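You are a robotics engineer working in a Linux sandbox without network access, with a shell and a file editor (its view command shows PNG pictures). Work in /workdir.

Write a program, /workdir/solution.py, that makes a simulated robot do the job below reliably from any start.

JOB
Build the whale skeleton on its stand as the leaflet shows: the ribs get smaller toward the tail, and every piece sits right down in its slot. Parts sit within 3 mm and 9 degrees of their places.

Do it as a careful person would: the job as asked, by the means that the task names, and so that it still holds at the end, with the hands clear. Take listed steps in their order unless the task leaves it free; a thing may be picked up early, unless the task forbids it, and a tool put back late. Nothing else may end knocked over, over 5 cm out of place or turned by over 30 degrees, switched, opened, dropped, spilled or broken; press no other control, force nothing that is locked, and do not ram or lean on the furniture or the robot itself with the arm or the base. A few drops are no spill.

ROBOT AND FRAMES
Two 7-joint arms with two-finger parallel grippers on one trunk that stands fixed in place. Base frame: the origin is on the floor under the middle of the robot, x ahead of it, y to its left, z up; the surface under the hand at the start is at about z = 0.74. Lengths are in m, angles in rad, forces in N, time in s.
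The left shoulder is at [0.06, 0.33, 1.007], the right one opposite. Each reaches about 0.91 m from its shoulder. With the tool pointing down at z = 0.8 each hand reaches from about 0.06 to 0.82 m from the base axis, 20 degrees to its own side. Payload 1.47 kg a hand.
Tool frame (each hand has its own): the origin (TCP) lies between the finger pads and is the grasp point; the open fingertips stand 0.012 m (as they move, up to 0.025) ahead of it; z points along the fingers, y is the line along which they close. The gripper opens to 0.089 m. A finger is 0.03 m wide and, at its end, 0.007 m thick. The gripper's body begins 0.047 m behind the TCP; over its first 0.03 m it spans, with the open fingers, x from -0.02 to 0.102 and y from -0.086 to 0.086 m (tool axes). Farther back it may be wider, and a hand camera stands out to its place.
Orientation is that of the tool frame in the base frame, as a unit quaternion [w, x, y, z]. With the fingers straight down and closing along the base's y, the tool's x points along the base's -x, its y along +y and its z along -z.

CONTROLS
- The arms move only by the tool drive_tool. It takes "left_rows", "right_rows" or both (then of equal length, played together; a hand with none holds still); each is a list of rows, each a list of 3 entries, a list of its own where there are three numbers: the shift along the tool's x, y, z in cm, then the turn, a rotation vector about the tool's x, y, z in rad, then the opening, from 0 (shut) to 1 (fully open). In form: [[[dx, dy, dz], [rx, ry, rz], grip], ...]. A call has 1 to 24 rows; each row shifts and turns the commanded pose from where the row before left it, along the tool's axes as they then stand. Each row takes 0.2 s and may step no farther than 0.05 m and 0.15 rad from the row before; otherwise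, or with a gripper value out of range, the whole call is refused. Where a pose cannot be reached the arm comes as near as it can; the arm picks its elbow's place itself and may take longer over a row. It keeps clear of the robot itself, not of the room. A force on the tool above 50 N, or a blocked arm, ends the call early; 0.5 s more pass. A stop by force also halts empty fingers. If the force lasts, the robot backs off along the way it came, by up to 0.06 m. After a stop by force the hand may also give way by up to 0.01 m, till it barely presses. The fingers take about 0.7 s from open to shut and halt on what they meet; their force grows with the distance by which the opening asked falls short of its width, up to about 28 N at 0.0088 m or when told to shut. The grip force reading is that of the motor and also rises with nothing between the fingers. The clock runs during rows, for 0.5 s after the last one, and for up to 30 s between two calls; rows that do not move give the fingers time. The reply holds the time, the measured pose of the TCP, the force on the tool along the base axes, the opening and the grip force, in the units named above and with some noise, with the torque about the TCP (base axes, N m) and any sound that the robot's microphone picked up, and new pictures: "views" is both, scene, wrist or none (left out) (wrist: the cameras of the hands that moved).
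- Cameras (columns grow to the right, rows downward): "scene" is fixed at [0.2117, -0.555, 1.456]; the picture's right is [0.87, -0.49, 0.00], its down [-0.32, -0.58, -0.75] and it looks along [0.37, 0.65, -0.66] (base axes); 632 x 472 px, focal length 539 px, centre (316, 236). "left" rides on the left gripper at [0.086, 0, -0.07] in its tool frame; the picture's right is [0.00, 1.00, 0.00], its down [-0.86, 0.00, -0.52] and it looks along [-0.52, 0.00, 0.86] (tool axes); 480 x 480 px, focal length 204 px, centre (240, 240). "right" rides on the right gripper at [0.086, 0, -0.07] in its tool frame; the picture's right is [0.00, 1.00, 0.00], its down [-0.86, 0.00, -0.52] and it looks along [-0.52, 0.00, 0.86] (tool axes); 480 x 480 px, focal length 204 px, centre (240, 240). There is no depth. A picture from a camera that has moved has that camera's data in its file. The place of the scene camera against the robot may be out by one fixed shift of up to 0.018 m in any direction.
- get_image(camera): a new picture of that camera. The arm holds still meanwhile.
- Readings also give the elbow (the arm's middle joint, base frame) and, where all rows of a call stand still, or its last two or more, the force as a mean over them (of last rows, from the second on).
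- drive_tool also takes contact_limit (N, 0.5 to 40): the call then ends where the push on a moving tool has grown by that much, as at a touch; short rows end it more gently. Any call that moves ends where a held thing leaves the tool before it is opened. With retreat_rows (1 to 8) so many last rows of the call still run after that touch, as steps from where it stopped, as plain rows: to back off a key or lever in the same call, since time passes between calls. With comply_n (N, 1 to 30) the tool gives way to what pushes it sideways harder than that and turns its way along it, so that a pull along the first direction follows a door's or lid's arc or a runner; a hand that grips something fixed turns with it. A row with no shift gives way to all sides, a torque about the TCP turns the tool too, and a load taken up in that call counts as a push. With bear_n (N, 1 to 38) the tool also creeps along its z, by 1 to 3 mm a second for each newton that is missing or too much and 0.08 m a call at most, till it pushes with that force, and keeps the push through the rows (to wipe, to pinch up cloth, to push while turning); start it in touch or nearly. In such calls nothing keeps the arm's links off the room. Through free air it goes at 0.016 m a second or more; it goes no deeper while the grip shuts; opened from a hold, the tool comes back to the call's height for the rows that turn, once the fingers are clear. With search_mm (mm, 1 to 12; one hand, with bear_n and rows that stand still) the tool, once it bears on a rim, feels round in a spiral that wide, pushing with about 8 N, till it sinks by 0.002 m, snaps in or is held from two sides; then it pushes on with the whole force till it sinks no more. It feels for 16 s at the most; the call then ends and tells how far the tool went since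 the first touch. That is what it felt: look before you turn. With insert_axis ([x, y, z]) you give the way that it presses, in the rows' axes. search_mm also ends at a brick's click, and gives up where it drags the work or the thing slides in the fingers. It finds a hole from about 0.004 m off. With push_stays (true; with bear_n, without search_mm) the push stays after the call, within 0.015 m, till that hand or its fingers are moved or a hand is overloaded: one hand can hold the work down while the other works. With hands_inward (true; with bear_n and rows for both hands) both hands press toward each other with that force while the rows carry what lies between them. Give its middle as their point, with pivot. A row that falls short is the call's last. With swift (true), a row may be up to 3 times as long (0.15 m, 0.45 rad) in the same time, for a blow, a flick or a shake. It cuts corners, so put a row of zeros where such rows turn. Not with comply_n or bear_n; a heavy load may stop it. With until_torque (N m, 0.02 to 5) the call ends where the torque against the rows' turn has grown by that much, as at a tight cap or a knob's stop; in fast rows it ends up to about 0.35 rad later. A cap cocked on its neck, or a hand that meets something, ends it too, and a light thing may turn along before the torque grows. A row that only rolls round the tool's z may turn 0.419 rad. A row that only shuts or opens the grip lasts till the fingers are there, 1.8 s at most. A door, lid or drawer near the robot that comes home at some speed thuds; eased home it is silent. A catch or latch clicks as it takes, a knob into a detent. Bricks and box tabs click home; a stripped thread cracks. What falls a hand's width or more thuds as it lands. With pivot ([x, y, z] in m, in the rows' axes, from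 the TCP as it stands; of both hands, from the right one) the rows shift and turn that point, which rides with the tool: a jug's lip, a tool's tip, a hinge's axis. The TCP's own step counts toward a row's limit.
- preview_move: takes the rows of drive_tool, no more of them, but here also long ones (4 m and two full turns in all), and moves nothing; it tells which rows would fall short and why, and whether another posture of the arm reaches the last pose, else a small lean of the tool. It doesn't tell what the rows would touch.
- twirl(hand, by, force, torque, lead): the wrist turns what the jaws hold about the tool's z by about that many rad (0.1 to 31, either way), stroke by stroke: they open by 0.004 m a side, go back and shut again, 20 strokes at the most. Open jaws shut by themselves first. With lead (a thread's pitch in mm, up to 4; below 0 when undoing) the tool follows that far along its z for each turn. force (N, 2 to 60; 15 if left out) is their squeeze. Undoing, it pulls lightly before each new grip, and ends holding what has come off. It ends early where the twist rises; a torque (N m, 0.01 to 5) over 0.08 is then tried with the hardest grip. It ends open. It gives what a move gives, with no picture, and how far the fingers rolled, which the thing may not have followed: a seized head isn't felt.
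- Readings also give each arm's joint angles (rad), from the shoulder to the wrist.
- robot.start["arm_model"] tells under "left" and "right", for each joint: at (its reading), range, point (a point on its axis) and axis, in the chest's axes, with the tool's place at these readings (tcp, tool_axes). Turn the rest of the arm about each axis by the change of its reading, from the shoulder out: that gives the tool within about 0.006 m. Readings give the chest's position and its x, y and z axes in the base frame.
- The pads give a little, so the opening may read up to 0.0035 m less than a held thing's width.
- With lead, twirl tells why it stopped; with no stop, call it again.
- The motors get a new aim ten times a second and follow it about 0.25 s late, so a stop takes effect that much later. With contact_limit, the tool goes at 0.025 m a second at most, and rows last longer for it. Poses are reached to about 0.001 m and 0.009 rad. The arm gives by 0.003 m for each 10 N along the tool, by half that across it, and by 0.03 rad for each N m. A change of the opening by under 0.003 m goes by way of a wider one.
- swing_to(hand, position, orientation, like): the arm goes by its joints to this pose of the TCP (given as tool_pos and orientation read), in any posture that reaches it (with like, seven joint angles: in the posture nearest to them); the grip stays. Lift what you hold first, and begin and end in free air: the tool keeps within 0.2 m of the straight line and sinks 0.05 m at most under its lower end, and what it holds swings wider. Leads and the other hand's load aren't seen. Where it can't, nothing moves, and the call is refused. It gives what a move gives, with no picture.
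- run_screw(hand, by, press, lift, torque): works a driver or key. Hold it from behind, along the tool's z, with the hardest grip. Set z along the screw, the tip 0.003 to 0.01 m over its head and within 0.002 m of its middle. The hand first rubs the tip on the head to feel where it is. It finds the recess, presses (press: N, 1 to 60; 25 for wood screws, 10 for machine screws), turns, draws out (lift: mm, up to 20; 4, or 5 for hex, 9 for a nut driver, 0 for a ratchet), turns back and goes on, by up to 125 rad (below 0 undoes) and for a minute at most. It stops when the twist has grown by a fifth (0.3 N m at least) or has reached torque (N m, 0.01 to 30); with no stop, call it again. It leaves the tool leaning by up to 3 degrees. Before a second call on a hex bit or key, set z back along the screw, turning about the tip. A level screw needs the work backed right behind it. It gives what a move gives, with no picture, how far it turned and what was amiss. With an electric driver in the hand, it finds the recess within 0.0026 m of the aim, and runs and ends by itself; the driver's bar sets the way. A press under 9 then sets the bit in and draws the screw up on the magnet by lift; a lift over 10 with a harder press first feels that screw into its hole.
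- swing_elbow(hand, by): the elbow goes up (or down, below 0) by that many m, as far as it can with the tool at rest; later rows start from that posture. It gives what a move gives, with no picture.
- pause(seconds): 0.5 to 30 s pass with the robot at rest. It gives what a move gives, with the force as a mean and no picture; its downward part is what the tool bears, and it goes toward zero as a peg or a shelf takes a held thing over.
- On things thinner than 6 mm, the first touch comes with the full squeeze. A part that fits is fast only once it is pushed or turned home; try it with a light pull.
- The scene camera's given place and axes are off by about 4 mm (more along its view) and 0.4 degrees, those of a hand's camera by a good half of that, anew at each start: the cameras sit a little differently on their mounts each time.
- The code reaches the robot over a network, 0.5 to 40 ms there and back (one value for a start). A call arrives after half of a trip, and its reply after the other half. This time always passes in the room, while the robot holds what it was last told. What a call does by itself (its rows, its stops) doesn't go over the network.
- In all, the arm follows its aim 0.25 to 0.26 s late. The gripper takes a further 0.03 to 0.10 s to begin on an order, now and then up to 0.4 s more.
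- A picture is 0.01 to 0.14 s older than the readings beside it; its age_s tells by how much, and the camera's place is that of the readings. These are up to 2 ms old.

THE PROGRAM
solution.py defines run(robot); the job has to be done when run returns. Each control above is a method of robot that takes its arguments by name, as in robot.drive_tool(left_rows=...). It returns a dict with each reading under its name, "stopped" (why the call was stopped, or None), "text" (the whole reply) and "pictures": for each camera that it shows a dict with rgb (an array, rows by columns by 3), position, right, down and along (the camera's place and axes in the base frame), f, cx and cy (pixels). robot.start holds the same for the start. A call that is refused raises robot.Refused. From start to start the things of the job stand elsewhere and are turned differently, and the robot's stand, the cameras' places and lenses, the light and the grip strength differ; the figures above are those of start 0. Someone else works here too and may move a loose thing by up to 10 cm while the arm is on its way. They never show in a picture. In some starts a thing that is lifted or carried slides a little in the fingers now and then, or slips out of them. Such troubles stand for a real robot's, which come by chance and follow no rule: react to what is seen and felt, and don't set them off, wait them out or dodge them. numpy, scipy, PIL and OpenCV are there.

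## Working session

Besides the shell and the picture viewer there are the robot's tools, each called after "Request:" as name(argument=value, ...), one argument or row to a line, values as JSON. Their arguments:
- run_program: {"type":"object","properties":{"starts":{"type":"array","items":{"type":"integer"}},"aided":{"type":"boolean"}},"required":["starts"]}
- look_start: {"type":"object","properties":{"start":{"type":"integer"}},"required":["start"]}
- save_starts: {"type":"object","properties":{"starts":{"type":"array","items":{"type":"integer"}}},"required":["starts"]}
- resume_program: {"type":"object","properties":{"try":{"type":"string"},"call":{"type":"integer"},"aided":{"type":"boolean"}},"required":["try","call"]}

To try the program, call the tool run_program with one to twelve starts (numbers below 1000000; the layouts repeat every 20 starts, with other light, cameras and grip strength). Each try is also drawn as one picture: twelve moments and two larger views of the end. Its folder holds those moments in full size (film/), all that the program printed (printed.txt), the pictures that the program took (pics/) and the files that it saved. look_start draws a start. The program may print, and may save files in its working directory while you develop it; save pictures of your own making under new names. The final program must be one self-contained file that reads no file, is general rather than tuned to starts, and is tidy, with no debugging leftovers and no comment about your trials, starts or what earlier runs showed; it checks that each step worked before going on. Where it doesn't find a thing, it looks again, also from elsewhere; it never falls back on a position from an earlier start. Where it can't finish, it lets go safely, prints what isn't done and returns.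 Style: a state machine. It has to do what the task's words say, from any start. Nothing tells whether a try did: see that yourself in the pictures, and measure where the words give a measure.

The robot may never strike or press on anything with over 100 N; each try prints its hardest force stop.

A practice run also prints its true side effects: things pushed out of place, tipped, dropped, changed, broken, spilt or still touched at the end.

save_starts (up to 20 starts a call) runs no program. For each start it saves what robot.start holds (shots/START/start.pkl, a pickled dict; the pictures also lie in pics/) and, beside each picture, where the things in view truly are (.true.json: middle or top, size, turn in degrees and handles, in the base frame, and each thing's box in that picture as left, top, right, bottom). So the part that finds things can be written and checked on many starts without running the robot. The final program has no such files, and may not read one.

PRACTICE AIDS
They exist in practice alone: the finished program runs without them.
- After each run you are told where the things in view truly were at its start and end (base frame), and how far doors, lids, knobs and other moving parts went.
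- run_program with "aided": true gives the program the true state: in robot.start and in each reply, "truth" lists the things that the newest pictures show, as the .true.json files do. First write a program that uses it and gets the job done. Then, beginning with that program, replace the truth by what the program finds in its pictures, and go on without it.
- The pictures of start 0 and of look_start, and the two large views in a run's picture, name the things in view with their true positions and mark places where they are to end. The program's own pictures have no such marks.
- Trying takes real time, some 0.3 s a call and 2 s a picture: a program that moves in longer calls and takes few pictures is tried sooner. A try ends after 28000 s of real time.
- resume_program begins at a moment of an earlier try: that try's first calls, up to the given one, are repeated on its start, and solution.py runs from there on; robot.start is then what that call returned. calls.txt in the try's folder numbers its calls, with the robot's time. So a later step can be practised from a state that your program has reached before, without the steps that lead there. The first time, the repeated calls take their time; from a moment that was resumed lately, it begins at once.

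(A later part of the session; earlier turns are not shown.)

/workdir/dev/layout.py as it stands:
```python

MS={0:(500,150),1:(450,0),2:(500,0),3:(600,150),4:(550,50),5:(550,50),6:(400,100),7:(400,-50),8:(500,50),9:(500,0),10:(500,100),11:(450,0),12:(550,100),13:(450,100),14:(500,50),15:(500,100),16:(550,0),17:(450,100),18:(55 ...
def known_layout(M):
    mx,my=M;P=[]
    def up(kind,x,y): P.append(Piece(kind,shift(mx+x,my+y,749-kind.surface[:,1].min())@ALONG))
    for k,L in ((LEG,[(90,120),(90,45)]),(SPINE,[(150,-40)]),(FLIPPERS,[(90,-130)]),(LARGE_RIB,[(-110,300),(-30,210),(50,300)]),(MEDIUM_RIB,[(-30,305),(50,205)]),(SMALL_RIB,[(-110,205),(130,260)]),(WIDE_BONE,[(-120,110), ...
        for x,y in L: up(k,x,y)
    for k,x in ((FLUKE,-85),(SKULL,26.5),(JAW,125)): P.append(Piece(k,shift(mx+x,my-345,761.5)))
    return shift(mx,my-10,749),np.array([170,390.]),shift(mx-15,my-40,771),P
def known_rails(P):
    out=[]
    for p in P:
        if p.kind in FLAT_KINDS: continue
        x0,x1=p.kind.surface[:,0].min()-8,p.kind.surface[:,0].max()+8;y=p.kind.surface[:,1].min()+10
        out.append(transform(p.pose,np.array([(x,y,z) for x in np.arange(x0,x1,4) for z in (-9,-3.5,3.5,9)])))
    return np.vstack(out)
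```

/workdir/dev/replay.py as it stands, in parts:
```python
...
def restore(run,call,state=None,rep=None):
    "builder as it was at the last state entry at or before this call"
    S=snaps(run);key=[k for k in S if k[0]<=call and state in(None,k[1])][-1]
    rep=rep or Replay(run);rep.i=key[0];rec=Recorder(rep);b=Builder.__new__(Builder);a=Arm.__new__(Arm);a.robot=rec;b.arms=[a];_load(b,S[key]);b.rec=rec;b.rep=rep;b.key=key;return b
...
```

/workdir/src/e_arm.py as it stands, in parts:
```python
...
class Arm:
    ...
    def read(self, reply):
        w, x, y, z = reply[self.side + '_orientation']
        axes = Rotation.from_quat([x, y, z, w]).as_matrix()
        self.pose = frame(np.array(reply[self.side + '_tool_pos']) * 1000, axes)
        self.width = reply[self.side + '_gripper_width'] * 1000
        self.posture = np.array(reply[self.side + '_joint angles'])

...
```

```bash
cd /workdir; cat src/k_machine.py src/z_run.py
```

```text
# ---------------------------------------------------------------- the state machine

class Builder:
    """Each state is a method that returns the name of the next state, or raises a Setback that names it."""

    SETBACKS_A_STEP = 20

    def __init__(self, robot):
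        self.arms = [Arm(robot, side) for side in ('left', 'right')]
        self.arm = self.arms[0]  # the one at work; the other is at home
        self.steps = leaflet_steps()
        self.setbacks = collections.Counter()
        self.scene = self.step = self.grasp = None
        self.overviews = []
        self.places = []         # where to look next for a missing piece
        self.stand_known = True
        self.misses = 0          # how often the piece in the hand has not gone in

    def run(self, state='overview'):
        while state != 'end':
            try:
                state = getattr(self, state)()
            except Setback as setback:
                print(f'{self.step.name if self.step else "start"}, {state}: {setback}')
                self.setbacks[self.step] += 1
                state = setback.state if self.setbacks[self.step] <= self.SETBACKS_A_STEP else 'give_up'

    # ---- helpers

    def go(self, goal):
        if not travel(self.scene.space(), self.arm, goal):
            raise Setback('blocked', 'there is no free way')

    def send_home(self, arm):
        if max(apart(arm.pose, arm.home)) < 20:
            return
        if not (travel(self.scene.space(), arm, arm.home) if self.scene else arm.swing(arm.home)):
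            self.arm = arm
            raise Setback('blocked', 'there is no way home')

    def use(self, arm):
        self.send_home(self.arms[1 - self.arms.index(arm)])
        self.arm = arm

    def look_round(self, target, bearings, radius, height):
        """Views of a point from a circle over it; bearing 0 is on the robot's side."""
        self.use(min(self.arms, key=lambda arm: np.linalg.norm((arm.chain.shoulder - target)[:2]) - 70 * (arm is self.arm)))
        eyes = [target + transform(turn('z', bearing), np.array([-radius, 0, height])) for bearing in bearings]
        return [view for eye in eyes for view in look_from(self.scene.space(), self.arm, eye, target)]

    def held(self):
        return Piece(self.grasp.piece.kind, self.arm.pose @ invert(self.grasp.tool))

    def see_held(self, view, shifts, turns):
        """Finds how the piece sits in the fingers. Tells whether the view shows it."""
        leeway = Leeway(view.tool @ shift(z=fingertip(self.grasp.width) - 6), shifts, turns)
        fit = Fit([view], [self.held()], leeway, self.scene.things())
        if fit.score > 0.25:
            self.grasp.tool = invert(fit.pose) @ view.tool
        return fit.score > 0.25

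    def forget(self, piece, reason):
        self.scene.pieces.remove(piece)
        self.places = [np.append(piece.middle[:2], self.scene.mat.pose[2, 3])]
        raise Setback('seek', reason)

    def let_go(self, pose, step=None):
        """Opens the fingers a little and rises clear; the piece is taken to be at the pose."""
        arm, piece = self.arm, self.grasp.piece
        arm.grasp = None
        piece.pose, piece.step = pose, step
        self.scene.pieces.insert(0, piece)
        arm.set_opening(self.grasp.width + EASE)
        arm.follow([raised(arm.aim, 28)], 4)
        arm.follow([raised(arm.aim, 22)], 11)

    def left_to_do(self):
        done = [piece.step for piece in self.scene.pieces] if self.scene else []
        return [step for step in self.steps if step not in done]

    # ---- finding the kit

    def overview(self):
        """Finds the mat and the base from high up; each time it comes here, it looks from other places."""
        x, y = np.array([400, 120]) + bool(self.overviews) * RANDOM.uniform((-100, -150), (120, 300))
        for arm in self.arms:
            self.use(arm)
            if arm.swing(pointing_down((x, arm.sign * y, 1120), arm.sign * 90)):
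                self.overviews.append(arm.look())
                if arm.mat_tone is None:
                    arm.mat_tone = find_mat_tone(self.overviews[-1])
        mat = all(arm.mat_tone is not None for arm in self.arms) and find_mat(self.overviews, TABLE_HEIGHT)
        base = mat and find_base(self.overviews, mat)
        if not base:
            raise Setback('overview', 'the mat and the base are not in sight')
        self.scene = Scene(mat, base)
        return 'survey'

    def survey(self):
        """Looks the mat over with both hands, learns how their cameras sit, and finds the pieces."""
        scene, views = self.scene, []
        width, length = scene.mat.half_size
        for arm in self.arms[::-1]:
            self.use(arm)
            for x, y, z, pitch in ((0, -90, 215, 0), (70, 0, 215, 0), (-10, 0, 235, 25), (0, 90, 215, 0), (-30, 190, 200, -25)):
                views += look_from(scene.space(), arm, scene.on_base(x, arm.sign * y, z), scene.on_base(0, 0, 0), (pitch,))
            for x, y in ((-0.9, 0.26), (-0.9, 0.76), (0.9, 0.76), (0.9, 0.26)):
                y *= arm.sign * length
                views += look_from(scene.space(), arm, scene.on_mat(x * width, y, 250), scene.on_mat(0, y, 0))
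        if calibrate(views, self.arms, scene.base) < 0.6:
            raise Setback('overview', 'the views do not agree on the base')
        scene.mat = find_mat(views + self.overviews, scene.base.pose[2, 3] - BASE_HEIGHT) or scene.mat
        scene.take_stock(views, [step.kind for step in self.steps])
        self.overviews = []
        return 'choose'

    def seek(self):
        """Looks for the missing pieces at the next place: first where one was last, then all over the mat."""
        scene = self.scene
        self.places = self.places or [scene.on_mat(0, y * scene.mat.half_size[1], 0) for y in (0, 0.6, -0.6)]
        centre, phase = self.places.pop(0), RANDOM.uniform(-25, 25)
        views = self.look_round(centre, phase + np.arange(-120, 240, 60), 135, 255)
        missing = (collections.Counter(step.kind for step in self.steps)
                   - collections.Counter(piece.kind for piece in scene.pieces))
        for kind in sorted(missing, key=lambda kind: -kind.radius):
            piece = scene.search(views, centre, kind)
            if piece:
                scene.pieces.insert(0, piece)
                close = self.look_round(piece.middle, phase + np.array([-90, 0, 90, 180]), 80, 160)
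                fit = fit_loose(close + views, piece, (1.5, 1.5, 1.5), np.full(3, 120 / kind.radius), scene.things())
                if fit.score > 0.45:
                    piece.pose = fit.pose
                    self.places = []
                    return 'choose'
                scene.pieces.remove(piece)
        raise Setback('choose', 'no missing piece is here')

    def find_stand(self):
        """Measures anew where the stand is and whether the spine lies level on it."""
        scene = self.scene
        middle = scene.on_base(0, 0, 40)
        views = self.look_round(middle, (-35, 35), 150, 200)
        if not scene.follow_stand(views, middle, 2.5):
            views += self.look_round(middle, RANDOM.uniform(-20, 20) + np.array([100, 180, 260]), 130, 240)
            base = find_base(views, scene.mat)
            if not base:
                raise Setback('find_stand', 'the base is not in sight')
            turned = base.pose[:3, 1] @ scene.base.pose[:3, 1] < 0
            scene.move_stand(base.pose @ turn('z', 180 * turned) @ invert(scene.base.pose))
            scene.follow_stand(views, base.middle, 1.5)
        self.stand_known = True
        if scene.whale() and max(scene.dip(views, end) for end in (1, -1)) > 1.2:
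            raise Setback('press_spine', 'the spine is not level')
        return 'choose'

    # ---- setting one piece

    def choose(self):
        """Picks the leaflet's next step, a piece for it, an arm and a grasp."""
        if not self.stand_known:
            return 'find_stand'
        self.step = step = next(iter(self.left_to_do()), None)
        if not step:
            return 'inspect'
        pieces = [piece for piece in self.scene.pieces if piece.kind is step.kind and not piece.step]
        if not pieces:
            return 'seek'
        goals = [self.scene.base.pose @ step.seat @ twin for twin in step.kind.twins]
        for piece in pieces:
            space = self.scene.space(piece)
            grasps = list_grasps(space, piece, goals)
            for grasp in grasps:
                camera_inward = -step.overhang * grasp.put[:3, 0] @ self.scene.base.pose[:3, 1]
                grasp.cost += RANDOM.exponential(0.1 * self.setbacks[step]) - (0.8 if step.kind in FLAT_KINDS else 0.1) * camera_inward
            self.grasp = choose_grasp(space, self.arms, grasps)
            if self.grasp:
                self.misses = 0
                return 'approach'
        raise Setback('give_up', 'no grasp brings the piece to its place')

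    def approach(self):
        """Brings the hand over the piece and looks whether it is still there."""
        grasp, piece = self.grasp, self.grasp.piece
        self.use(grasp.arm)
        self.arm.opening = grasp.opening
        hover, views = grasp.take @ shift(z=-HOVER), []
        face = piece.pose[:3, 2] * np.sign(piece.pose[:3, 2] @ (self.arm.chain.shoulder - piece.middle))
        if abs(unit(transform(hover, CAMERA[:3, 3]) - piece.middle) @ face) < 0.25:
            if any(travel(self.scene.space(), self.arm, frame(side * face + 25 * UP) @ hover) for side in (70, -70)):
                views.append(self.arm.look())
        self.go(hover)
        views.append(self.arm.look())
        fit = Fit(views, [piece], Leeway(frame(piece.middle), (0.8, 0.8, 0.3), (0.5, 0.5, 0.8)), self.scene.things())
        if fit.score < 0.35:
            self.forget(piece, 'the piece is not where it was')
        piece.pose = fit.pose
        return 'grip'

    def grip(self):
        arm, grasp = self.arm, self.grasp
        take = grasp.take
        arm.go_exactly(take @ shift(z=-32))
        arm.follow([take], 4, contact_limit=5)
        if apart(arm.aim, take)[0] < 2:
            arm.set_opening(0)
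            if abs(arm.width - grasp.width) < 3:
                # The fingers centre the piece and turn it square; the rest of the hand's error stays in the grasp.
                grasp.tool = nudged(grasp.tool, offset(take, arm.pose) * [1, 0, 1, 0, 1, 0])
                self.scene.pieces.remove(grasp.piece)
                arm.grasp = grasp
                return 'lift'
            arm.set_opening(grasp.opening)
        arm.follow([take @ shift(z=-HOVER)], 6)
        self.forget(grasp.piece, 'the fingers did not get the piece')

    def lift(self):
        lifted = self.grasp.lifted(self.scene.space())
        self.arm.follow([raised(self.arm.aim, 30) if lifted is None else lifted], 5)
        view = self.arm.look()
        if not (self.see_held(view, (0.5, 0.2, 2.5), (0.3, 0.6, 0.4)) or self.see_held(view, (2, 0.7, 4), (3, 8, 3))):
            raise Setback('put_back', 'the piece is not in the fingers as it should be')
        return 'carry'

    def carry(self):
        self.go(raised(self.grasp.put, self.grasp.piece.kind.depth + ABOVE))
        return 'align'

    def align(self):
        """Measures the piece in the fingers and its seat in one picture, and brings the one over the other."""
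        scene, grasp, step = self.scene, self.grasp, self.step
        view = self.arm.look()
        seen = not self.misses and self.see_held(view, (0.2, 0.15, 2.5), (0.1, 0.2, 0.1))
        if not (seen or self.see_held(view, (1, 0.4, 4), (1, 4, 1))):
            raise Setback('put_back', 'the piece is not in the fingers as it should be')
        twin = min(step.kind.twins, key=lambda twin: apart(scene.base.pose @ step.seat @ twin, grasp.goal)[1])
        if not scene.follow_stand([view], grasp.goal[:3, 3], 0.7, [self.held()]):
            self.stand_known = False
            raise Setback('put_back', 'the stand is not where it was')
        grasp.goal = scene.base.pose @ step.seat @ twin
        if step.on_spine:
            fit = scene.fit([view], scene.whale(), grasp.goal[:3, 3], (0.5, 0.3, 0.05), (0, 0, 0.25), [self.held()])
            grasp.goal = fit.motion @ grasp.goal
        self.arm.go_exactly(raised(grasp.put, step.kind.depth + 5))
        return 'insert'

    def insert(self):
        """Lowers the piece past each ledge on which it can catch; where it catches, it tries a little beside."""
        grasp, kind = self.grasp, self.step.kind
        axes = self.scene.base.pose[:3, :3]
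        beside, counts = (0.45 * axes[:, 0], (0, 1, -1, 2, -2)) if kind in FLAT_KINDS else (2 * axes[:, 1], (0, 1, -1))
        for ledge in kind.ledges:
            goal = grasp.goal
            for count in counts:
                grasp.goal = frame(count * beside) @ goal
                if self.pass_ledge(ledge):
                    break
                self.arm.follow([raised(grasp.put, ledge + 5)], 3)
            else:
                self.arm.follow([raised(grasp.put, kind.depth + ABOVE)], 3)
                self.misses += 1
                self.stand_known = self.misses < 4
                raise Setback('align' if self.stand_known else 'put_back', 'the piece does not go in')
        self.arm.follow([raised(grasp.put, DROP if self.step.on_spine else -3)], 2, contact_limit=4)
        self.let_go(self.scene.base.pose @ self.step.seat, self.step)
        return 'verify'

    def pass_ledge(self, ledge):
        """Lowers the piece to 4 mm under a ledge, and tells whether it got there with nothing giving way."""
        arm, grasp, step = self.arm, self.grasp, self.step
        if step.kind in FLAT_KINDS:
            arm.follow([raised(grasp.put, ledge + 2)], 2, contact_limit=4)
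            pivot, rows = frame(grasp.goal[:3, 3], self.scene.base.pose[:3, :3]), np.arange(1, 21)
            touched = arm.follow([pivot @ shift(np.sin(row * np.pi / 4) * min(1, (20 - row) / 3), 0, ledge + 2 - 0.3 * row)
                                  @ turn('z', 0.8 * np.sin(row * np.pi / 5)) @ invert(pivot) @ grasp.put for row in rows],
                                 contact_limit=4)
        else:
            arm.follow([raised(grasp.put, min(ledge + 5, arm.aim[2, 3] - grasp.put[2, 3]))], 3, contact_limit=4)
            touched = arm.follow([raised(grasp.put, ledge - 4)], 2, contact_limit=4)
        if touched and step.kind is LEG:
            on_rim = arm.pose[2, 3]
            arm.feel_for_slot()
            grasp.goal = frame((arm.pose - grasp.put)[:3, 3] * (1 - UP)) @ grasp.goal
            return arm.pose[2, 3] < on_rim - 6
        return not touched and not (step.overhang and self.scene.dip([arm.look()], step.overhang, [self.held()]) > 1.1)

    def verify(self):
        """Looks, from just over it, whether the piece sits in its seat."""
        piece, view = self.grasp.piece, self.arm.look()
        self.scene.follow_stand([view], piece.middle, 2.0 if piece.kind is LEG else 0.5)
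        self.stand_known = self.step.on_spine
        fit = self.scene.fit_seated([view], piece)
        return 'choose' if fit.score > 0.25 and fit.deviation[2] < 3.5 else 'examine'

    def examine(self):
        """Looks at a doubtful piece from several sides."""
        piece = self.grasp.piece
        views = self.look_round(piece.pose[:3, 3] + 20 * UP, (-60, 0, 60), 120, 150)
        self.scene.follow_stand(views, piece.middle, 1.5)
        self.judge(views, piece)
        return 'choose'

    def judge(self, views, piece):
        """Raises a Setback unless the views show the piece in its seat."""
        fit = max((self.scene.fit_seated(views, piece, slack) for slack in (1, 4)), key=lambda fit: fit.score)
        if fit.score < 0.25:
            self.forget(piece, f'the {piece.step.name} is not in its seat')
        distance, degrees = apart(piece.pose, fit.pose)
        if distance > 2.5 or degrees > 7:
            name, piece.pose, piece.step = piece.step.name, fit.pose, None
            self.scene.pieces.sort(key=lambda other: other is not piece)
            raise Setback('choose', f'the {name} is {distance:.0f} mm and {degrees:.0f} degrees off')

    # ---- troubles

    def dropped(self):
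        """The piece has left the fingers: it may have fallen into its seat, or else it has to be found."""
        arm, grasp = self.arm, self.grasp
        if apart(arm.pose, grasp.put)[0] < grasp.piece.kind.depth + ABOVE + 5:
            self.let_go(self.scene.base.pose @ self.step.seat, self.step)
            return 'examine'
        arm.grasp = None
        self.places = [np.append(arm.pose[:2, 3], self.scene.mat.pose[2, 3])]
        arm.set_opening(grasp.width + EASE)
        arm.follow([raised(arm.aim, 30)], 8)
        return 'seek'

    def blocked(self):
        """The arm did not get where it was sent: it rises, and plans anew."""
        self.arm.follow([drawn_up(self.arm.chain, self.arm.aim, 30, 20)], 6, contact_limit=10)
        if not self.scene or self.scene.unseen:
            return 'survey' if self.scene else 'overview'
        return 'put_back' if self.arm.grasp else 'choose'

    def put_back(self):
        """Sets the piece down where it was taken."""
        grasp = self.grasp
        self.go(raised(grasp.take, 25))
        self.arm.follow([grasp.take], 2, contact_limit=3)
        self.let_go(grasp.piece.pose)
        return 'choose'

    def press_spine(self):
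        """Presses the whale down with shut fingers, just inside each leg."""
        scene, arm = self.scene, self.arm
        points = np.vstack([piece.surface for piece in scene.whale()])
        arm.opening = 0
        for end in (1, -1):
            place = scene.on_base(0, end * 45, 0)
            place[2] = points[np.linalg.norm((points - place)[:, :2], axis=1) < 12, 2].max() + fingertip(0)
            press = pointing_down(place, np.degrees(np.arctan2(*-scene.base.pose[1::-1, 0])))
            self.go(raised(press, 25))
            arm.follow([raised(press, -3)], 2, contact_limit=5)
            arm.follow([raised(press, 40)], 8)
        self.stand_known = False
        return 'choose'

    # ---- the end

    def inspect(self):
        """Looks the whole whale over from both sides."""
        scene, views = self.scene, []
        for along, bearings in ((-110, (-20, 70, 160)), (0, (0, 180)), (110, (20, -70, -160))):
            views += self.look_round(scene.on_base(0, along, 100), bearings, 115, 150)
        scene.follow_stand(views, scene.on_base(0, 0, 40), 1.0)
        if max(scene.dip(views, end) for end in (1, -1)) > 0.8:
            raise Setback('press_spine', 'the spine is not level')
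        for piece in [piece for piece in scene.pieces if piece.step.on_spine]:
            self.judge(views, piece)
        for arm in self.arms:
            self.send_home(arm)
        print('The whale is built.')
        return 'end'

    def give_up(self):
        """Sets down what is held, clears the hands away and tells what is left."""
        def lower_and_open():
            self.arm.follow([raised(self.arm.aim, self.scene.mat.pose[2, 3] - self.arm.aim[2, 3])], 4, contact_limit=2)
            self.let_go(self.held().pose)

        for action in (self.put_back, lower_and_open):
            if self.arm.grasp:
                with contextlib.suppress(Setback):
                    action()
        for arm in self.arms:
            with contextlib.suppress(Setback):
                self.send_home(arm)
        print('Not done:', ', '.join(step.name for step in self.left_to_do()) or 'the last check of the whale')
        return 'end'


def run(robot):
    Builder(robot).run()
```

```bash
cd /workdir; cat src/j_scene.py src/g_view.py; cat dev/hooks.py dev/recorder.py dev/replay.py
```

```text
# ---------------------------------------------------------------- what is known of the table

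class Scene:
    """The mat, the base, the racks, and the pieces that are not in a hand."""

    def __init__(self, mat, base):
        self.mat, self.base = mat, base
        self.pieces, self.racks = [], []
        self.unseen = 120.0  # how high over the mat things may stand that are not found yet

    def things(self):
        return [self.base, *self.pieces, *self.racks]

    def stand(self):
        """The base and all that is seated on it."""
        return [self.base] + [piece for piece in self.pieces if piece.step]

    def whale(self):
        """The spine and all that is seated on it."""
        return [piece for piece in self.pieces if piece.step and piece.kind is not LEG]

    def space(self, without=None):
        points = np.vstack([thing.surface for thing in self.things() if thing is not without])
        return Space(self.mat, points, self.mat.pose[2, 3] + self.unseen)

    def on_base(self, *point):
        return transform(self.base.pose, np.array(point, float))

    def on_mat(self, *point):
        return transform(self.mat.pose, np.array(point, float))

    def move_stand(self, motion):
        for piece in self.stand():
            piece.pose = motion @ piece.pose

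    def take_stock(self, views, kinds):
        """Finds the pieces in their racks, the largest first."""
        hulls = {colour: Hull(views, colour, self.mat, self.mat.pose, self.mat.half_size, self.unseen + 10, [self.base])
                 for colour in {kind.colour for kind in kinds}}
        for kind in sorted(kinds, key=lambda kind: -kind.radius):
            flat = kind in FLAT_KINDS
            piece = find_piece(views, hulls[kind.colour], kind, [self.base, *self.pieces], [LYING if flat else STANDING])
            if piece:
                hulls[kind.colour].clear(piece)
                self.pieces.append(piece)
                self.racks += [] if flat else [rails_of(piece)]
                if kind is SPINE and piece.pose[:3, 0] @ self.base.pose[:3, 1] < 0:
                    self.base.pose = self.base.pose @ turn('z', 180)
        self.unseen = 0.0

    def search(self, views, centre, kind):
        """A piece of the kind that is not known yet, lying anyhow round a point of the mat; None if there is none."""
        half_size = np.full(2, 110 + kind.radius)
        hull = Hull(views, kind.colour, self.mat, frame(centre - 10 * UP), half_size, 190, [self.base, *self.pieces])
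        return find_piece(views, hull, kind, [self.base, *self.pieces], [STANDING, LYING, LEANING, ANYHOW])

    def fit(self, views, pieces, point, shifts, turns, held=()):
        """Fits pieces as one, with a leeway along the base's axes and about a point."""
        return Fit(views, pieces, Leeway(frame(point, self.base.pose[:3, :3]), shifts, turns), [*self.things(), *held])

    def follow_stand(self, views, point, play, held=()):
        """Takes the stand to where the views show it, within some play of where it was. Tells whether they show it."""
        fit = self.fit(views, self.stand(), point, (play, play, 0.05), (0, 0, 0.4 * play), held)
        if fit.score > 0.25:
            self.move_stand(fit.motion)
        return fit.score > 0.25

    def dip(self, views, end, held=()):
        """By how many degrees the whale dips at its head (end 1) or its tail (end -1)."""
        fit = self.fit(views, self.whale(), self.on_base(0, end * LEG_PLACE, LEG_HEIGHT), (0.5, 0.3, 0.2), (3, 0.3, 0.3), held)
        return -end * np.degrees(fit.deviation[3])

    def fit_seated(self, views, piece, slack=1):
        turns = slack * min(1.5, 100 / piece.kind.radius) * np.ones(3)
        return self.fit(views, [piece], piece.pose[:3, 3], slack * np.array([0.7, 0.7, 3]), turns)


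# ---------------------------------------------------------------- pictures

OPPONENT = np.array([unit(np.array(row, float)) for row in ((1, 1, 1), (1, -1, 0), (1, 1, -2))], np.float32)


def sample(image, pixels, interpolation=cv2.INTER_LINEAR):
    """The image's values at a grid of places."""
    return cv2.remap(image, (pixels - 0.5).astype(np.float32), None, interpolation, borderMode=cv2.BORDER_REPLICATE)


def ramp(values, low, high):
    return np.clip((values - low) / (high - low), 0, 1)


def tones(rgb):
    """Per pixel, the logarithms of red over green, of green over blue, and of green."""
    red, green, blue = np.log(cv2.GaussianBlur(rgb, (0, 0), 0.6) + 4).transpose(2, 0, 1)
    return np.dstack([red - green, green - blue, green])


class View:
    """A picture from a hand's camera."""

    PALM_SLOPE = 0.73  # below this the gripper's body fills the picture

    def __init__(self, arm, picture):
        self.arm = arm
        axes = np.array([picture[key] for key in ('right', 'down', 'along')], float).T
        self.tool = frame(arm.pose[:3, 3], Rotation.from_matrix(axes @ CAMERA[:3, :3].T).as_matrix())
        self.focal, self.centre = picture['f'], np.array([picture['cx'], picture['cy']])
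        self.rgb = np.asarray(picture['rgb'], np.float32)
        self.fingers = hand_boxes(arm.width)[:14]
        self.limits = np.array([self.rgb.shape[1] - 4, self.centre[1] + self.PALM_SLOPE * self.focal])

    def camera(self, mount=None):
        return nudged(self.tool @ CAMERA, (self.arm.mount if mount is None else mount)[:6])

    @property
    def eye(self):
        return self.camera()[:3, 3]

    def project(self, points, mount=None):
        mount = self.arm.mount if mount is None else mount
        local = transform(invert(self.camera(mount)), points)
        return self.centre + self.focal * (1 + mount[6]) * local[..., :2] / np.maximum(local[..., 2:], 1.0)

    def rays(self, pixels):
        slopes = (pixels - self.centre) / (self.focal * (1 + self.arm.mount[6]))
        return np.c_[slopes, np.ones(len(slopes))] @ self.camera()[:3, :3].T

    def on_level(self, pixels, height):
        """Where the rays through the pixels meet a level plane."""
        rays = self.rays(pixels)
        return self.eye + rays * (height - self.eye[2]) / np.minimum(rays[:, 2:], -0.05)

    def behind_fingers(self, points):
        eye = transform(invert(self.tool), self.eye)
        sight = transform(invert(self.tool), points)[:, None, None] - eye + 1e-9
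        shares = (self.fingers - eye) / sight
        enter, leave = shares.min(axis=2).max(axis=2), shares.max(axis=2).min(axis=2)
        return ((enter < leave) & (enter < 1) & (leave > 0)).any(axis=1)

    def sees(self, points, pieces=()):
        """Which points are in the picture, with neither the hand nor one of the pieces in front."""
        pixels, eye = self.project(points), self.eye
        seen = ((pixels > 4) & (pixels < self.limits)).all(axis=1)
        seen[seen] = ~self.behind_fingers(points[seen])
        sights = unit(points - eye)
        for piece in pieces:
            to_middle = piece.middle - eye
            if not (seen & (np.linalg.norm(np.cross(sights, to_middle), axis=1) < piece.kind.radius)).any():
                continue
            inverse = invert(piece.pose)
            for plate in piece.kind.plates:
                seen[seen] = ~plate.blocks(transform(inverse, points[seen]), transform(inverse, eye))
        return seen

    def uncovered(self, pieces=()):
        """A mask of the pixels that show neither the hand nor one of the pieces."""
        covered = np.zeros(self.rgb.shape[:2], np.uint8)
        covered[int(self.limits[1]):] = 1
        for corners in box_corners(self.fingers):
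            cv2.fillConvexPoly(covered, cv2.convexHull(self.project(transform(self.tool, corners)).astype(np.int32)), 1)
        for piece in pieces:
            for plate in piece.kind.plates:
                for z in np.linspace(plate.bottom, plate.top, 4):
                    loops = [transform(piece.pose @ shift(z=z), np.pad(loop, ((0, 0), (0, 1)))) for loop in plate.loops]
                    cv2.fillPoly(covered, [self.project(loop).astype(np.int32) for loop in loops], 1)
        return cv2.dilate(covered, np.ones((3, 3)), borderValue=1) == 0

    def colours(self):
        """How much each pixel looks like each material, judged against the mat's tone."""
        red, yellow, light = (tones(self.rgb) - self.arm.mat_tone).transpose(2, 0, 1)
        pale = ramp(yellow - 0.73 * red + 0.06 * light, -0.25, -0.19)
        darker = cv2.morphologyEx(light, cv2.MORPH_BLACKHAT, cv2.getStructuringElement(cv2.MORPH_ELLIPSE, (41, 41)))
        grey = ramp(red - yellow, 0.08, 0.2) * ramp(red, 0.36, 0.3) * ramp(yellow, 0.06, 0.0)
        return {'mat': ramp(np.hypot(red, yellow), 0.16, 0.1),
                'wood': ramp(red, 0.12, 0.26) * ramp(yellow, 0.02, 0.08) * pale,
                'stained': ramp(red, 0.26, 0.34) * (1 - pale),
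                'black': np.maximum(grey, ramp(darker, 0.25, 0.7) * ramp(red + yellow, 0.6, 0.45))}

    def standing_out(self):
        """How much each pixel differs from its wider surroundings."""
        difference = tones(self.rgb) - tones(np.float32(cv2.medianBlur(np.uint8(self.rgb), 51)))
        return ramp(np.linalg.norm(difference * [3, 3, 1], axis=2), 0.12, 0.28)

    def covered_by(self, pose, half_size):
        """A mask of the pixels in which a level rectangle lies."""
        pixels = np.indices(self.rgb.shape[1::-1]).T.reshape(-1, 2) + 0.5
        inside = np.abs(transform(invert(pose), self.on_level(pixels, pose[2, 3]))[:, :2]) < half_size
        return inside.all(axis=1).reshape(self.rgb.shape[:2])

    def grain(self):
        """Per pixel, the products xx, xy and yy of the gradient, which level off at clear edges."""
        smooth = cv2.GaussianBlur(self.rgb, (0, 0), 0.6) @ OPPONENT.T * np.float32([0.5, 1.5, 1.5])
        x, y = (cv2.Sobel(smooth, cv2.CV_32F, *order, scale=1 / 8) for order in ((1, 0), (0, 1)))
        products = np.dstack([(a * b).sum(axis=2) for a, b in ((x, x), (x, y), (y, y))])
        return products / (products[..., :1] + products[..., 2:] + (1.5 + 0.06 * smooth[..., :1]) ** 2)

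import sys as _sys, io as _io, traceback as _tb, base64 as _b64
np.set_printoptions(suppress=True,precision=2,linewidth=220)
_G=globals()
def _dump(b):
    names={id(v):k for k,v in _G.items() if isinstance(v,(Kind,type)) and (isinstance(v,Kind) or v.__module__==Kind.__module__)}
    class P(_pickle.Pickler):
        def persistent_id(s,o): return 'robot' if o is b.arms[0].robot else names.get(id(o))
    f=_io.BytesIO();d={k:v for k,v in b.__dict__.items() if not callable(v)};d['overviews']=[];P(f).dump(d);return f.getvalue()
def _load(b,data):
    rob=b.arms[0].robot
    class U(_pickle.Unpickler):
        def persistent_load(s,k): return rob if k=='robot' else _G[k]
    b.__dict__.update(U(_io.BytesIO(data)).load())
TR=[];SNAP={}
def tr(*a): TR.append(' '.join(str(x) for x in a))
def instrument(b,rec):
    def now():
        for l in rec.log[::-1]:
            if isinstance(l[2],dict) and 't' in l[2]: return l[2]['t']
    def wrap(name):
        f=getattr(b,name)
        def g():
            n=len(rec.log)-1;tr(f'[{n} {now():.0f}s] {name}',(b.step.name if b.step and name in('approach','relay') else ''));rec.note('state',name)
            if name not in('overview','survey'): SNAP[n,name]=_dump(b)
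            if name=='approach':
                q=b.grasp;tr(f"      {q.arm.side} cost {q.cost:.2f} lean {lean(q.take):.0f} {lean(q.put):.0f} yaw {lean_and_yaw(q.take)[1]:.0f} {lean_and_yaw(q.put)[1]:.0f} w {q.width} open {q.opening} tool {q.tool[:3,3]} at {q.piece.middle}")
            try: return f()
            except Setback as s: tr('   !! SETBACK',s,'->',s.state,'tcp',b.arm.pose[:3,3],'q',np.round(np.degrees(b.arm.posture)));raise
        setattr(b,name,g)
    for name in STATES:
        if hasattr(b,name): wrap(name)
    init=getattr(Fit,'_orig',Fit.__init__);Fit._orig=init
    def fit(s,views,pieces,*a,**k):
        init(s,views,pieces,*a,**k);fr=_sys._getframe(1)
        if fr.f_code.co_name in('fit','<genexpr>','fit_loose'): fr=fr.f_back
        tr(f"      fit {fr.f_code.co_name:12} {pieces[0].kind.name[:10]:10} v{len(views)} s{s.score:5.2f} n{s.count:<4} {s.deviation[:3]} {np.degrees(s.deviation[3:])}"+(f" at {s.pose[:3,3]}" if fr.f_code.co_name=='find_piece' else ''))
    Fit.__init__=fit
    look=getattr(Arm,'_orig',Arm.look);Arm._orig=look
    def lk(a):
        v=look(a);v.call=len(rec.log)-1;s=f"    pic {v.call} {a.side[0]} {a.pose[:3,3]} err {(a.pose-a.aim)[:3,3]} w{a.width:.1f}"
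        T=rec.truth or []
        if a.grasp:
            mid=b.held().middle
            for t in sorted([t for t in T if a.grasp.piece.kind.name in t['name']],key=lambda t:np.linalg.norm(np.array(t['centre'])*1000-mid))[:1]:
                z=b.held().surface[:,2];bb=b.held().surface;s+=f" | held true-model {np.array(t['centre'])*1000-(bb.min(0)+bb.max(0))/2} tilt {t['tilt']}"
        s+=''.join(f" | spine {t['centre']} tilt {t['tilt']}" for t in T if 'spine' in t['name'] and t['tilt'] and t['centre'][2]>.8)
        tr(s);return v
    Arm.look=lk
    pl=b.pass_ledge
    def pass_ledge(*a):
        r=pl(*a);q=b.grasp;nom=b.scene.base.pose@b.step.seat
        tr(f"    ledge {a} {'ok' if r else 'MISS'} held-seat {(b.held().pose-nom)[:3,3]} goal-seat {(q.goal-nom)[:2,3]}");return r
    b.pass_ledge=pass_ledge
STATES='overview survey seek find_stand choose approach grip lift carry align insert verify examine dropped blocked put_back press_spine inspect give_up relay set_aside'.split()
RESUME=None
def dev_setup(b,rec): pass
def run(robot):
    rec=Recorder(robot)
    try:
        if RESUME:
            b=Builder.__new__(Builder);a=Arm.__new__(Arm);a.robot=rec;b.arms=[a];_load(b,_b64.b64decode(RESUME[1]))
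        else: b=Builder(rec)
        instrument(b,rec);dev_setup(b,rec)
        b.run(RESUME[0] if RESUME else 'overview')
    except Exception: print(_tb.format_exc());tr(_tb.format_exc())
    finally:
        rec.save();open('trace.txt','w').write('\n'.join(TR)+'\n');_pickle.dump(SNAP,open('snap.pkl','wb'));print('calls',len(rec.log),'real',round(rec.log[-1][3]))

import pickle as _pickle, time as _time
class Recorder:
    """dev only: logs calls and replies"""
    def __init__(s,robot):
        s._r=robot;s.start=robot.start;s.Refused=robot.Refused;s.log=[('start',{},s._pack(robot.start),0)];s.t0=_time.time();s.notes=[];s.truth=robot.start.get('truth')
    def _pack(s,r):
        r=dict(r)
        if r.get('pictures'): r['pictures']={k:dict(p,rgb=cv2.imencode('.png',p['rgb'])[1]) for k,p in r['pictures'].items()}
        return r
    def note(s,*a): s.notes.append((len(s.log),)+a)
    def __getattr__(s,name):
        def call(**kw):
            try: r=getattr(s._r,name)(**kw)
            except s.Refused as e:
                s.log.append((name,kw,str(e),_time.time()-s.t0));raise
            s.log.append((name,kw,s._pack(r),_time.time()-s.t0))
            if 'truth' in r and r.get('pictures'): s.truth=r['truth']
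            return r
        return call
    def save(s): _pickle.dump((s.log,s.notes),open('log.pkl','wb'))
# offline replay of a logged run (same code => same decisions)
exec(open('/workdir/dev/load.py').read())
exec(open('/workdir/dev/recorder.py').read());exec(open('/workdir/dev/hooks.py').read())
class Refused(Exception): pass
class EndOfLog(Exception): pass
class Replay:
    Refused=Refused
    def __init__(s,run,at=0):
        s.log,s.notes=getlog(run);s.start=unpack(s.log[0][2]);s.i=at
    def __getattr__(s,name):
        def call(**kw):
            s.i+=1
            if s.i>=len(s.log) or s.log[s.i][0]!=name: raise EndOfLog(f'{s.i} {name}')
            r=s.log[s.i][2]
            if isinstance(r,str): raise Refused(r)
            return unpack(r)
        return call
def rundir(run): return glob.glob(f'/workdir/runs/{run}*')[0]
def snaps(run): return pickle.load(open(rundir(run)+'/snap.pkl','rb'))
def restore(run,call,state=None,rep=None):
    "builder as it was at the last state entry at or before this call"
    S=snaps(run);key=[k for k in S if k[0]<=call and state in(None,k[1])][-1]
    rep=rep or Replay(run);rep.i=key[0];rec=Recorder(rep);b=Builder.__new__(Builder);a=Arm.__new__(Arm);a.robot=rec;b.arms=[a];_load(b,S[key]);b.rec=rec;b.rep=rep;b.key=key;return b
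def view_at(b,call):
    log=b.rep.log;side=log[call][1]['camera'];a=[a for a in b.arms if a.side==side][0]
    last=[l[2] for l in log[:call] if isinstance(l[2],dict) and 't' in l[2]][-1];keep=(a.pose,a.width,a.posture);a.read(last)
    v=View(a,unpack(log[call][2])['pictures'][side]);v.call=call;v.truth=log[call][2].get('truth');a.pose,a.width,a.posture=keep;return v
def pic_calls(b,lo=0,hi=1e9): return [i for i,l in enumerate(b.rep.log) if l[0]=='get_image' and lo<=i<=hi]
```

```bash
cd /workdir; ls runs/014_start6 | head -20; grep -n "" runs/014_start6/trace.txt | sed -n 1,400p | grep -n -i "carry" | head -20; sed -n 205,222p runs/014_start6/calls.txt | cut -c1-300
```

```text
calls.txt
film
film.png
log.pkl
pics
printed.txt
snap.pkl
solution.py
trace.txt
65:65:[69 128s] carry 
91:91:[98 172s] carry 
117:117:[130 223s] carry 
145:145:[161 267s] carry 
171:171:[188 303s] carry 
193:193:[213 337s] carry 
205 328.7 s swing_to
206 330.1 s drive_tool
207 330.1 s get_image
208 331.3 s drive_tool
209 332.3 s drive_tool
210 334.6 s drive_tool
211 335.7 s drive_tool
212 337.3 s drive_tool
213 337.3 s get_image
214 343.0 s drive_tool
215 345.1 s drive_tool
216 345.1 s get_image
217 350.9 s drive_tool
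218 352.8 s drive_tool
219 356.1 s drive_tool
220 357.1 s drive_tool
221 359.2 s drive_tool
222 360.4 s drive_tool
```

```bash
cd /workdir; sed -n 165,215p runs/014_start6/trace.txt; cat dev/load.py; cat > tmp/x1.py <<'E'
exec(open('/workdir/dev/replay.py').read())
b=restore('014_start6',213,'carry')
log=b.rep.log
for i in (212,214,215):
    l=log[i];r=l[2]
    rows=[v for k,v in l[1].items() if 'rows' in k][0]
    print(i,len(rows),{k:v for k,v in l[1].items() if 'rows' not in k},r['text'][:900])
    for row in rows: print('   ',np.round(row[0],2),np.round(row[1],3))
E
python3 tmp/x1.py
```

```text
    pic 181 l [362.2 310.  900.9] err [ 0.31 -0.29 -0.07] w26.0
      fit approach     large rib  v1 s 0.84 n154  [-0.13 -0.17 -0.06] [0.12 0.14 0.11]
[181 294s] grip 
[186 301s] lift 
    pic 188 l [361.1 309.4 871.8] err [-0.4  -0.66  0.7 ] w12.2 | held true-model [ 0.45 -0.8   0.01] tilt 0
      fit see_held     large rib  v1 s 0.84 n225  [-0.05  0.15 -0.14] [-0.21  0.46 -0.05]
[188 303s] carry 
[190 310s] align 
    pic 191 l [383.7 105.7 942. ] err [-1.42 -0.32 -1.03] w12.2 | held true-model [ 0.11  0.06 -0.41] tilt 0
      fit see_held     large rib  v1 s 0.77 n218  [-0.05  0.1   0.  ] [-0.03 -0.03 -0.  ]
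      fit follow_stand base       v1 s 0.70 n817  [0.17 0.07 0.01] [-0.    0.    0.16]
      fit align        large rib  v1 s 0.69 n604  [0.01 0.02 0.  ] [-0.    0.    0.02]
[194 313s] insert 
    ledge (24,) ok held-seat [ 0.12  0.77 20.14] goal-seat [0.01 0.02]
    ledge (10,) ok held-seat [ 0.42 -0.33  5.74] goal-seat [0.01 0.02]
[202 324s] verify 
    pic 203 l [385.5 108.1 960. ] err [0.26 1.95 0.46] w18.1
      fit follow_stand base       v1 s 0.74 n805  [ 0.04 -0.22  0.  ] [-0.    0.   -0.03]
      fit fit_seated   large rib  v1 s 0.79 n125  [-0.11 -0.22 -0.91] [-0.4   0.05  0.15]
[203 324s] choose 
[203 324s] approach large rib in notch 4
      left cost 0.28 lean 0 0 yaw -180 90 w 12 open 26 tool [ 0.   35.55  8.  ] at [289.9  400.7  801.43]
    pic 207 l [297.  398.1 902.7] err [-0.86 -1.8   1.58] w26.1
      fit approach     large rib  v1 s 0.81 n152  [ 0.11 -0.35 -0.06] [-0.13 -0.11 -0.04]
[207 330s] grip 
[211 336s] lift 
    pic 213 l [298.9 400.3 869.6] err [ 0.4   0.24 -0.8 ] w12.2 | held true-model [-0.45 -0.72 -0.63] tilt 0
      fit see_held     large rib  v1 s 0.85 n238  [-0.4   0.    0.02] [ 0.2   0.27 -0.02]
[213 337s] carry 
[215 345s] align 
    pic 216 l [383.6  86.  946.6] err [-1.74 -2.04  2.82] w13.0 | held true-model [-0.99 22.79  9.34] tilt 46 | spine [0.409, 0.086, 0.878] tilt 24
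      fit see_held     large rib  v1 s 0.20 n221  [ 0.04 -0.    6.44] [-0.   -0.02  0.  ]
      fit see_held     large rib  v1 s 0.25 n234  [ 0.7  -0.01  5.35] [-0.21  3.52 -0.28]
      fit follow_stand base       v1 s-0.08 n897  [-0.14  0.17 -0.  ] [0.   0.   0.02]
   !! SETBACK the stand is not where it was -> put_back tcp [383.6  86.  946.6] q [  4. -13.  31. 133.   8.  58. 120.]
[216 345s] put_back 
[222 360s] choose 
[222 360s] find_stand 
    pic 226 l [313.9  58.9 966.3] err [0.81 0.35 0.42] w17.6 | spine [0.428, 0.056, 0.84] tilt 35
    pic 230 l [349.2  25.3 966.4] err [-0.93  0.6   0.52] w17.6 | spine [0.428, 0.056, 0.84] tilt 35
      fit follow_stand base       v2 s 0.06 n2367 [0.24 0.18 0.  ] [ 0.    0.   -0.11]
    pic 234 l [401.9  19.5 981.1] err [-0.29  0.3  -0.13] w17.6 | spine [0.428, 0.056, 0.84] tilt 35
    pic 238 l [426.4  77.1 980.9] err [ 0.04  0.35 -0.33] w17.6 | spine [0.428, 0.056, 0.84] tilt 35
    pic 242 l [368.4 103.2 981.5] err [-0.24  0.13  0.27] w17.6 | spine [0.428, 0.056, 0.84] tilt 35
      fit find_base    base       v5 s 0.40 n1577 [3.26 0.99 0.27] [-0.   -0.    1.77]
      fit find_base    base       v5 s 0.40 n1577 [ 1.97 -1.06  0.28] [-0.   -0.    0.87]
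      fit find_base    base       v5 s 0.40 n1577 [10.   13.85  0.28] [-0.  -0.  -0.1]
      fit find_base    base       v5 s 0.10 n1564 [17.35 -1.33  0.14] [ 0.    0.   -0.09]
      fit find_base    base       v5 s 0.40 n1577 [-0.48  0.34  0.27] [-0.   -0.   -0.11]
      fit follow_stand base       v5 s 0.00 n4977 [0.38 0.07 0.01] [-0.    0.   -0.15]
      fit dip          large rib  v5 s-0.18 n3094 [0.17 0.33 0.06] [ 2.93 -0.04  0.13]
import glob,pickle,time,sys,os
for _f in sorted(glob.glob('/workdir/src/[a-y]_*.py')): exec(compile(open(_f).read(),_f,'exec'))
exec(open('/workdir/dev/layout.py').read())
np.set_printoptions(suppress=True,precision=2,linewidth=200)
def unpack(r):
    if isinstance(r,dict) and r.get('pictures'):
        r=dict(r);r['pictures']={k:dict(p,rgb=cv2.imdecode(p['rgb'],1)) for k,p in r['pictures'].items()}
    return r
def getlog(run): return pickle.load(open(glob.glob(f'/workdir/runs/{run}*')[0]+'/log.pkl','rb'))
def rpose(r,h):
    w,x,y,z=r[h+'_orientation'];return frame(np.array(r[h+'_tool_pos'])*1000,Rotation.from_quat([x,y,z,w]).as_matrix())
def pics(run):
    "list of dicts: tag, side, picture, last reply, piece note, truth"
    log,notes=getlog(run);out=[];piece=None
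    for n in notes:
        if n[1]=='piece': piece=n[2:]
        if n[1]=='pic':
            i=n[0]-1;last=[l[2] for l in log[:i] if isinstance(l[2],dict) and 't' in l[2]][-1]
            out.append(dict(i=i,tag=n[2],side=n[3],raw=log[i][2],last=last,piece=piece,truth=log[i][2].get('truth')))
    return out,log[0][2],notes
def rgb_of(p): return cv2.imdecode(p['raw']['pictures'][p['side']]['rgb'],1)
def bright(im,g=0.7): return (255*(im/255.)**g).astype(np.uint8)
def sheet(ims,n,path='/workdir/tmp/a.png',scale=1):
    ims=[cv2.resize(i,None,fx=scale,fy=scale,interpolation=cv2.INTER_AREA if scale<1 else cv2.INTER_CUBIC) for i in ims]
    while len(ims)%n: ims.append(ims[0]*0)
    cv2.imwrite(path,np.vstack([np.hstack(ims[i:i+n]) for i in range(0,len(ims),n)])[...,::-1])
class FakeArm:
    def __init__(s,side): s.side=side;s.mount=np.zeros(7)
class Data:
    def __init__(s,run):
        s.P,s.start,s.notes=pics(run);s.arms={h:FakeArm(h) for h in ('left','right')};s.cache={}
        s.M=[n[2] for n in s.notes if n[1]=='M'][0]
        s.mat,s.half,s.base,s.pieces=known_layout(s.M)
    def idx(s,*tags): return [k for k,p in enumerate(s.P) if p['tag'] in tags]
    def view(s,k):
        if k not in s.cache:
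            p=s.P[k];a=s.arms[p['side']];a.pose=rpose(p['last'],a.side);a.width=p['last'][a.side+'_gripper_width']*1000
            s.cache[k]=View(a,dict(p['raw']['pictures'][a.side],rgb=rgb_of(p)))
        return s.cache[k]
def overlay(v,pieces,z=2,others=(),crop=None,g=0.6):
    im=cv2.resize(bright(v.rgb,g),None,fx=z,fy=z,interpolation=cv2.INTER_CUBIC);allp=[]
    for p in pieces:
        A,B,n1,n2=p.kind.edges;eye=transform(invert(p.pose),v.camera()[:3,3])
        f1=((eye-A)*n1).sum(1)>0;f2=((eye-A)*n2).sum(1)>0
        for a,b,s1,s2,m1,m2 in zip(A,B,f1,f2,n1,n2):
            if not(s1!=s2 or (s1 and m1@m2<0.6)): continue
            X=transform(p.pose,np.linspace(a,b,int(np.linalg.norm(b-a)*1.0)+2));X=X[v.sees(X,list(pieces)+list(others))]
            uv=(v.project(X)*z).astype(int);im[uv[:,1],uv[:,0]]=(255,0,0) if s1!=s2 else (0,120,255);allp.append(uv)
    if crop:
        u=np.vstack(allp) if allp and sum(map(len,allp)) else np.array([[240*z,240*z]]);c=np.clip((u.min(0)+u.max(0))//2,crop//2,480*z-crop//2);im=im[c[1]-crop//2:c[1]+crop//2,c[0]-crop//2:c[0]+crop//2]
    return im
def prep(D):
    for side,a in D.arms.items():
        v=[D.view(k) for k in D.idx('overview') if D.P[k]['side']==side][0];t=tones(v.rgb)[:380].reshape(-1,3);a.mat_tone=np.median(t[(t[:,0]<-0.15)&(t[:,2]>3.5)],axis=0)
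    base=Piece(BASE,D.base@shift(1.5,-1,1.5)@turn('z',0.7));V=[D.view(k) for k in D.idx('cal','survey')]
    q=calibrate(V,list(D.arms.values()),base);D.fitbase=base;return q
def dev6(a,b):
    s=offset(frame(a[:3,3],a[:3,:3]),b);return np.r_[b[:3,3]-a[:3,3],np.degrees(a[:3,:3]@s[3:])]
def state_at(D,k):
    "pieces as the blind run believed them at picture k: (others incl. base and rails, current piece at its rack, note)"
    i=D.P[k]['i'];ps=[Piece(p.kind,p.pose) for p in D.pieces];cur=None;note=None;R=[rails_of(p) for p in ps if p.kind not in FLAT_KINDS]
    for n in D.notes:
        if n[0]>i+1: break
        if n[1]=='piece' and n[0]<=i:
            if cur is not None and cur in ps: cur.pose=note[5];cur.step=note[2]
            cur=min(ps,key=lambda p:np.abs(p.pose-n[3]).sum());note=n
        if n[1]=='lost' and cur in ps: ps.remove(cur)
    return [p for p in ps if p is not cur]+[D.fitbase]+R,cur,note
212 5 {} t: 337.3
left_tool_pos: [0.2989, 0.4003, 0.8696]
left_orientation: [0.003, -0.001, 1.0, 0.003]
left_force: [0.0, 0.3, 0.4]
left_wrist_torque: [-0.04, 0.01, 0.01]
left_gripper_width: 0.0122
left_gripper_force: 28.0
left_joint angles: [-0.316, -0.693, 0.035, 2.927, 0.024, 0.897, 2.84]
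left_elbow: [-0.0798, 0.2811, 1.2678]
right_tool_pos: [0.3503, -0.5302, 1.0602]
right_orientation: [0.0, 1.0, 0.001, -0.001]
right_force: [0.2, -0.4, -0.3]
right_wrist_torque: [0.05, -0.01, 0.0]
right_gripper_width: 0.0886
right_gripper_force: 0.0
right_joint angles: [-0.572, -0.429, -0.024, 2.189, -0.01, 1.384, -0.595]
right_elbow: [-0.0042, -0.289, 1.2951]
left joints allow a turn about the tool's z of: [6.283, -1.047]
chest position: [-0.0001, 0.0, 1.0072]
chest axes: [[1.0, 0.0, 0.0], [0.0, 1.0, 0.0], [0.0, 0.0, 1.0]]
    [-0.02  0.   -0.48] [ 0. -0.  0.]
    [-0.02  0.   -0.48] [ 0. -0. -0.]
    [-0.02  0.   -0.48] [ 0. -0.  0.]
    [-0.02  0.   -0.48] [-0. -0. -0.]
    [ 0. -0.  0.] [-0.  0.  0.]
214 24 {} t: 343.0
left_tool_pos: [0.3184, 0.1386, 0.9937]
left_orientation: [0.007, 0.709, 0.705, -0.001]
left_force: [0.8, -0.7, -0.2]
left_wrist_torque: [-0.01, -0.01, -0.01]
left_gripper_width: 0.0122
left_gripper_force: 28.5
left_joint angles: [0.138, -0.595, 0.412, 2.457, 0.246, 1.236, 1.97]
left_elbow: [-0.0651, 0.3237, 1.2746]
right_tool_pos: [0.3502, -0.5301, 1.0603]
right_orientation: [0.0, 1.0, 0.001, -0.001]
right_force: [-0.4, 0.1, -0.8]
right_wrist_torque: [0.0, -0.03, 0.0]
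right_gripper_width: 0.0886
right_gripper_force: 0.1
right_joint angles: [-0.571, -0.429, -0.024, 2.189, -0.012, 1.382, -0.593]
right_elbow: [-0.0042, -0.289, 1.2951]
left joints allow a turn about the tool's z of: [6.283, -2.094]
chest position: [-0.0002, 0.0, 1.0072]
chest axes: [[1.0, 0.0, 0.0001], [0.0, 1.0, 0.0], [-0.0001, 0.0, 1.0]]
    [ 1.19 -0.34 -1.55] [0. 0. 0.]
    [ 1.19 -0.34 -1.55] [0. 0. 0.]
    [ 1.19 -0.34 -1.55] [0. 0. 0.]
    [ 1.19 -0.34 -1.55] [0. 0. 0.]
    [ 1.19 -0.34 -1.55] [0. 0. 0.]
    [ 1.19 -0.34 -1.55] [0. 0. 0.]
    [ 1.19 -0.34 -1.55] [0. 0. 0.]
    [ 1.19 -0.34 -1.55] [0. 0. 0.]
    [0. 0. 0.] [0. 0. 0.]
    [0. 0. 0.] [-0. -0. -0.]
    [-0.83 -1.67 -0.  ] [0.   0.   0.11]
    [-1.01 -1.57 -0.  ] [ 0.   -0.    0.11]
    [-1.18 -1.45 -0.  ] [ 0.   -0.    0.11]
    [-1.33 -1.31  0.  ] [ 0.   -0.    0.11]
    [-1.47 -1.15  0.  ] [ 0.   -0.    0.11]
    [-1.59 -0.97  0.  ] [ 0.   -0.    0.11]
    [-1.69 -0.79  0.01] [ 0.   -0.    0.11]
    [-1.77 -0.6   0.01] [ 0.   -0.    0.11]
    [-1.82 -0.39  0.01] [ 0.   -0.    0.11]
    [-1.86 -0.19  0.01] [ 0.   -0.    0.11]
    [-1.87  0.02  0.01] [ 0.   -0.    0.11]
    [-1.85  0.23  0.01] [ 0.   -0.    0.11]
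    [-1.81  0.44  0.02] [ 0.   -0.    0.11]
    [-1.75  0.64  0.02] [ 0.   -0.    0.11]
215 8 {} t: 345.1
left_tool_pos: [0.3836, 0.086, 0.9466]
left_orientation: [0.006, 0.707, 0.707, 0.0]
left_force: [-2.9, -1.9, 4.9]
left_wrist_torque: [0.16, 0.18, 0.18]
left_gripper_width: 0.013
left_gripper_force: 27.9
left_joint angles: [0.068, -0.234, 0.546, 2.314, 0.145, 1.021, 2.098]
left_elbow: [0.0327, 0.3028, 1.302]
right_tool_pos: [0.35, -0.5303, 1.0603]
right_orientation: [0.0, 1.0, 0.001, -0.001]
right_force: [-0.2, 0.1, 0.5]
right_wrist_torque: [-0.01, -0.04, -0.03]
right_gripper_width: 0.0886
right_gripper_force: 0.0
right_joint angles: [-0.571, -0.429, -0.026, 2.189, -0.01, 1.384, -0.595]
right_elbow: [-0.0042, -0.289, 1.2951]
left joints allow a turn about the tool's z of: [5.236, -1.571]
chest position: [-0.0003, -0.0001, 1.0072]
chest axes: [[1.0, 0.0, 0.0002], [0.0, 1.0, 0.0001], [-0.0002, -0.0001, 1.0]]
    [0. 0. 0.] [0. 0. 0.]
    [0. 0. 0.] [0. 0. 0.]
    [-0.98  1.34  1.01] [0. 0. 0.]
    [-0.98  1.34  1.01] [-0.  0. -0.]
    [-0.98  1.34  1.01] [-0.  0.  0.]
    [-0.98  1.34  1.01] [ 0.  0. -0.]
    [-0.98  1.34  1.01] [-0.  0. -0.]
    [-0.  0.  0.] [ 0. -0. -0.]
```

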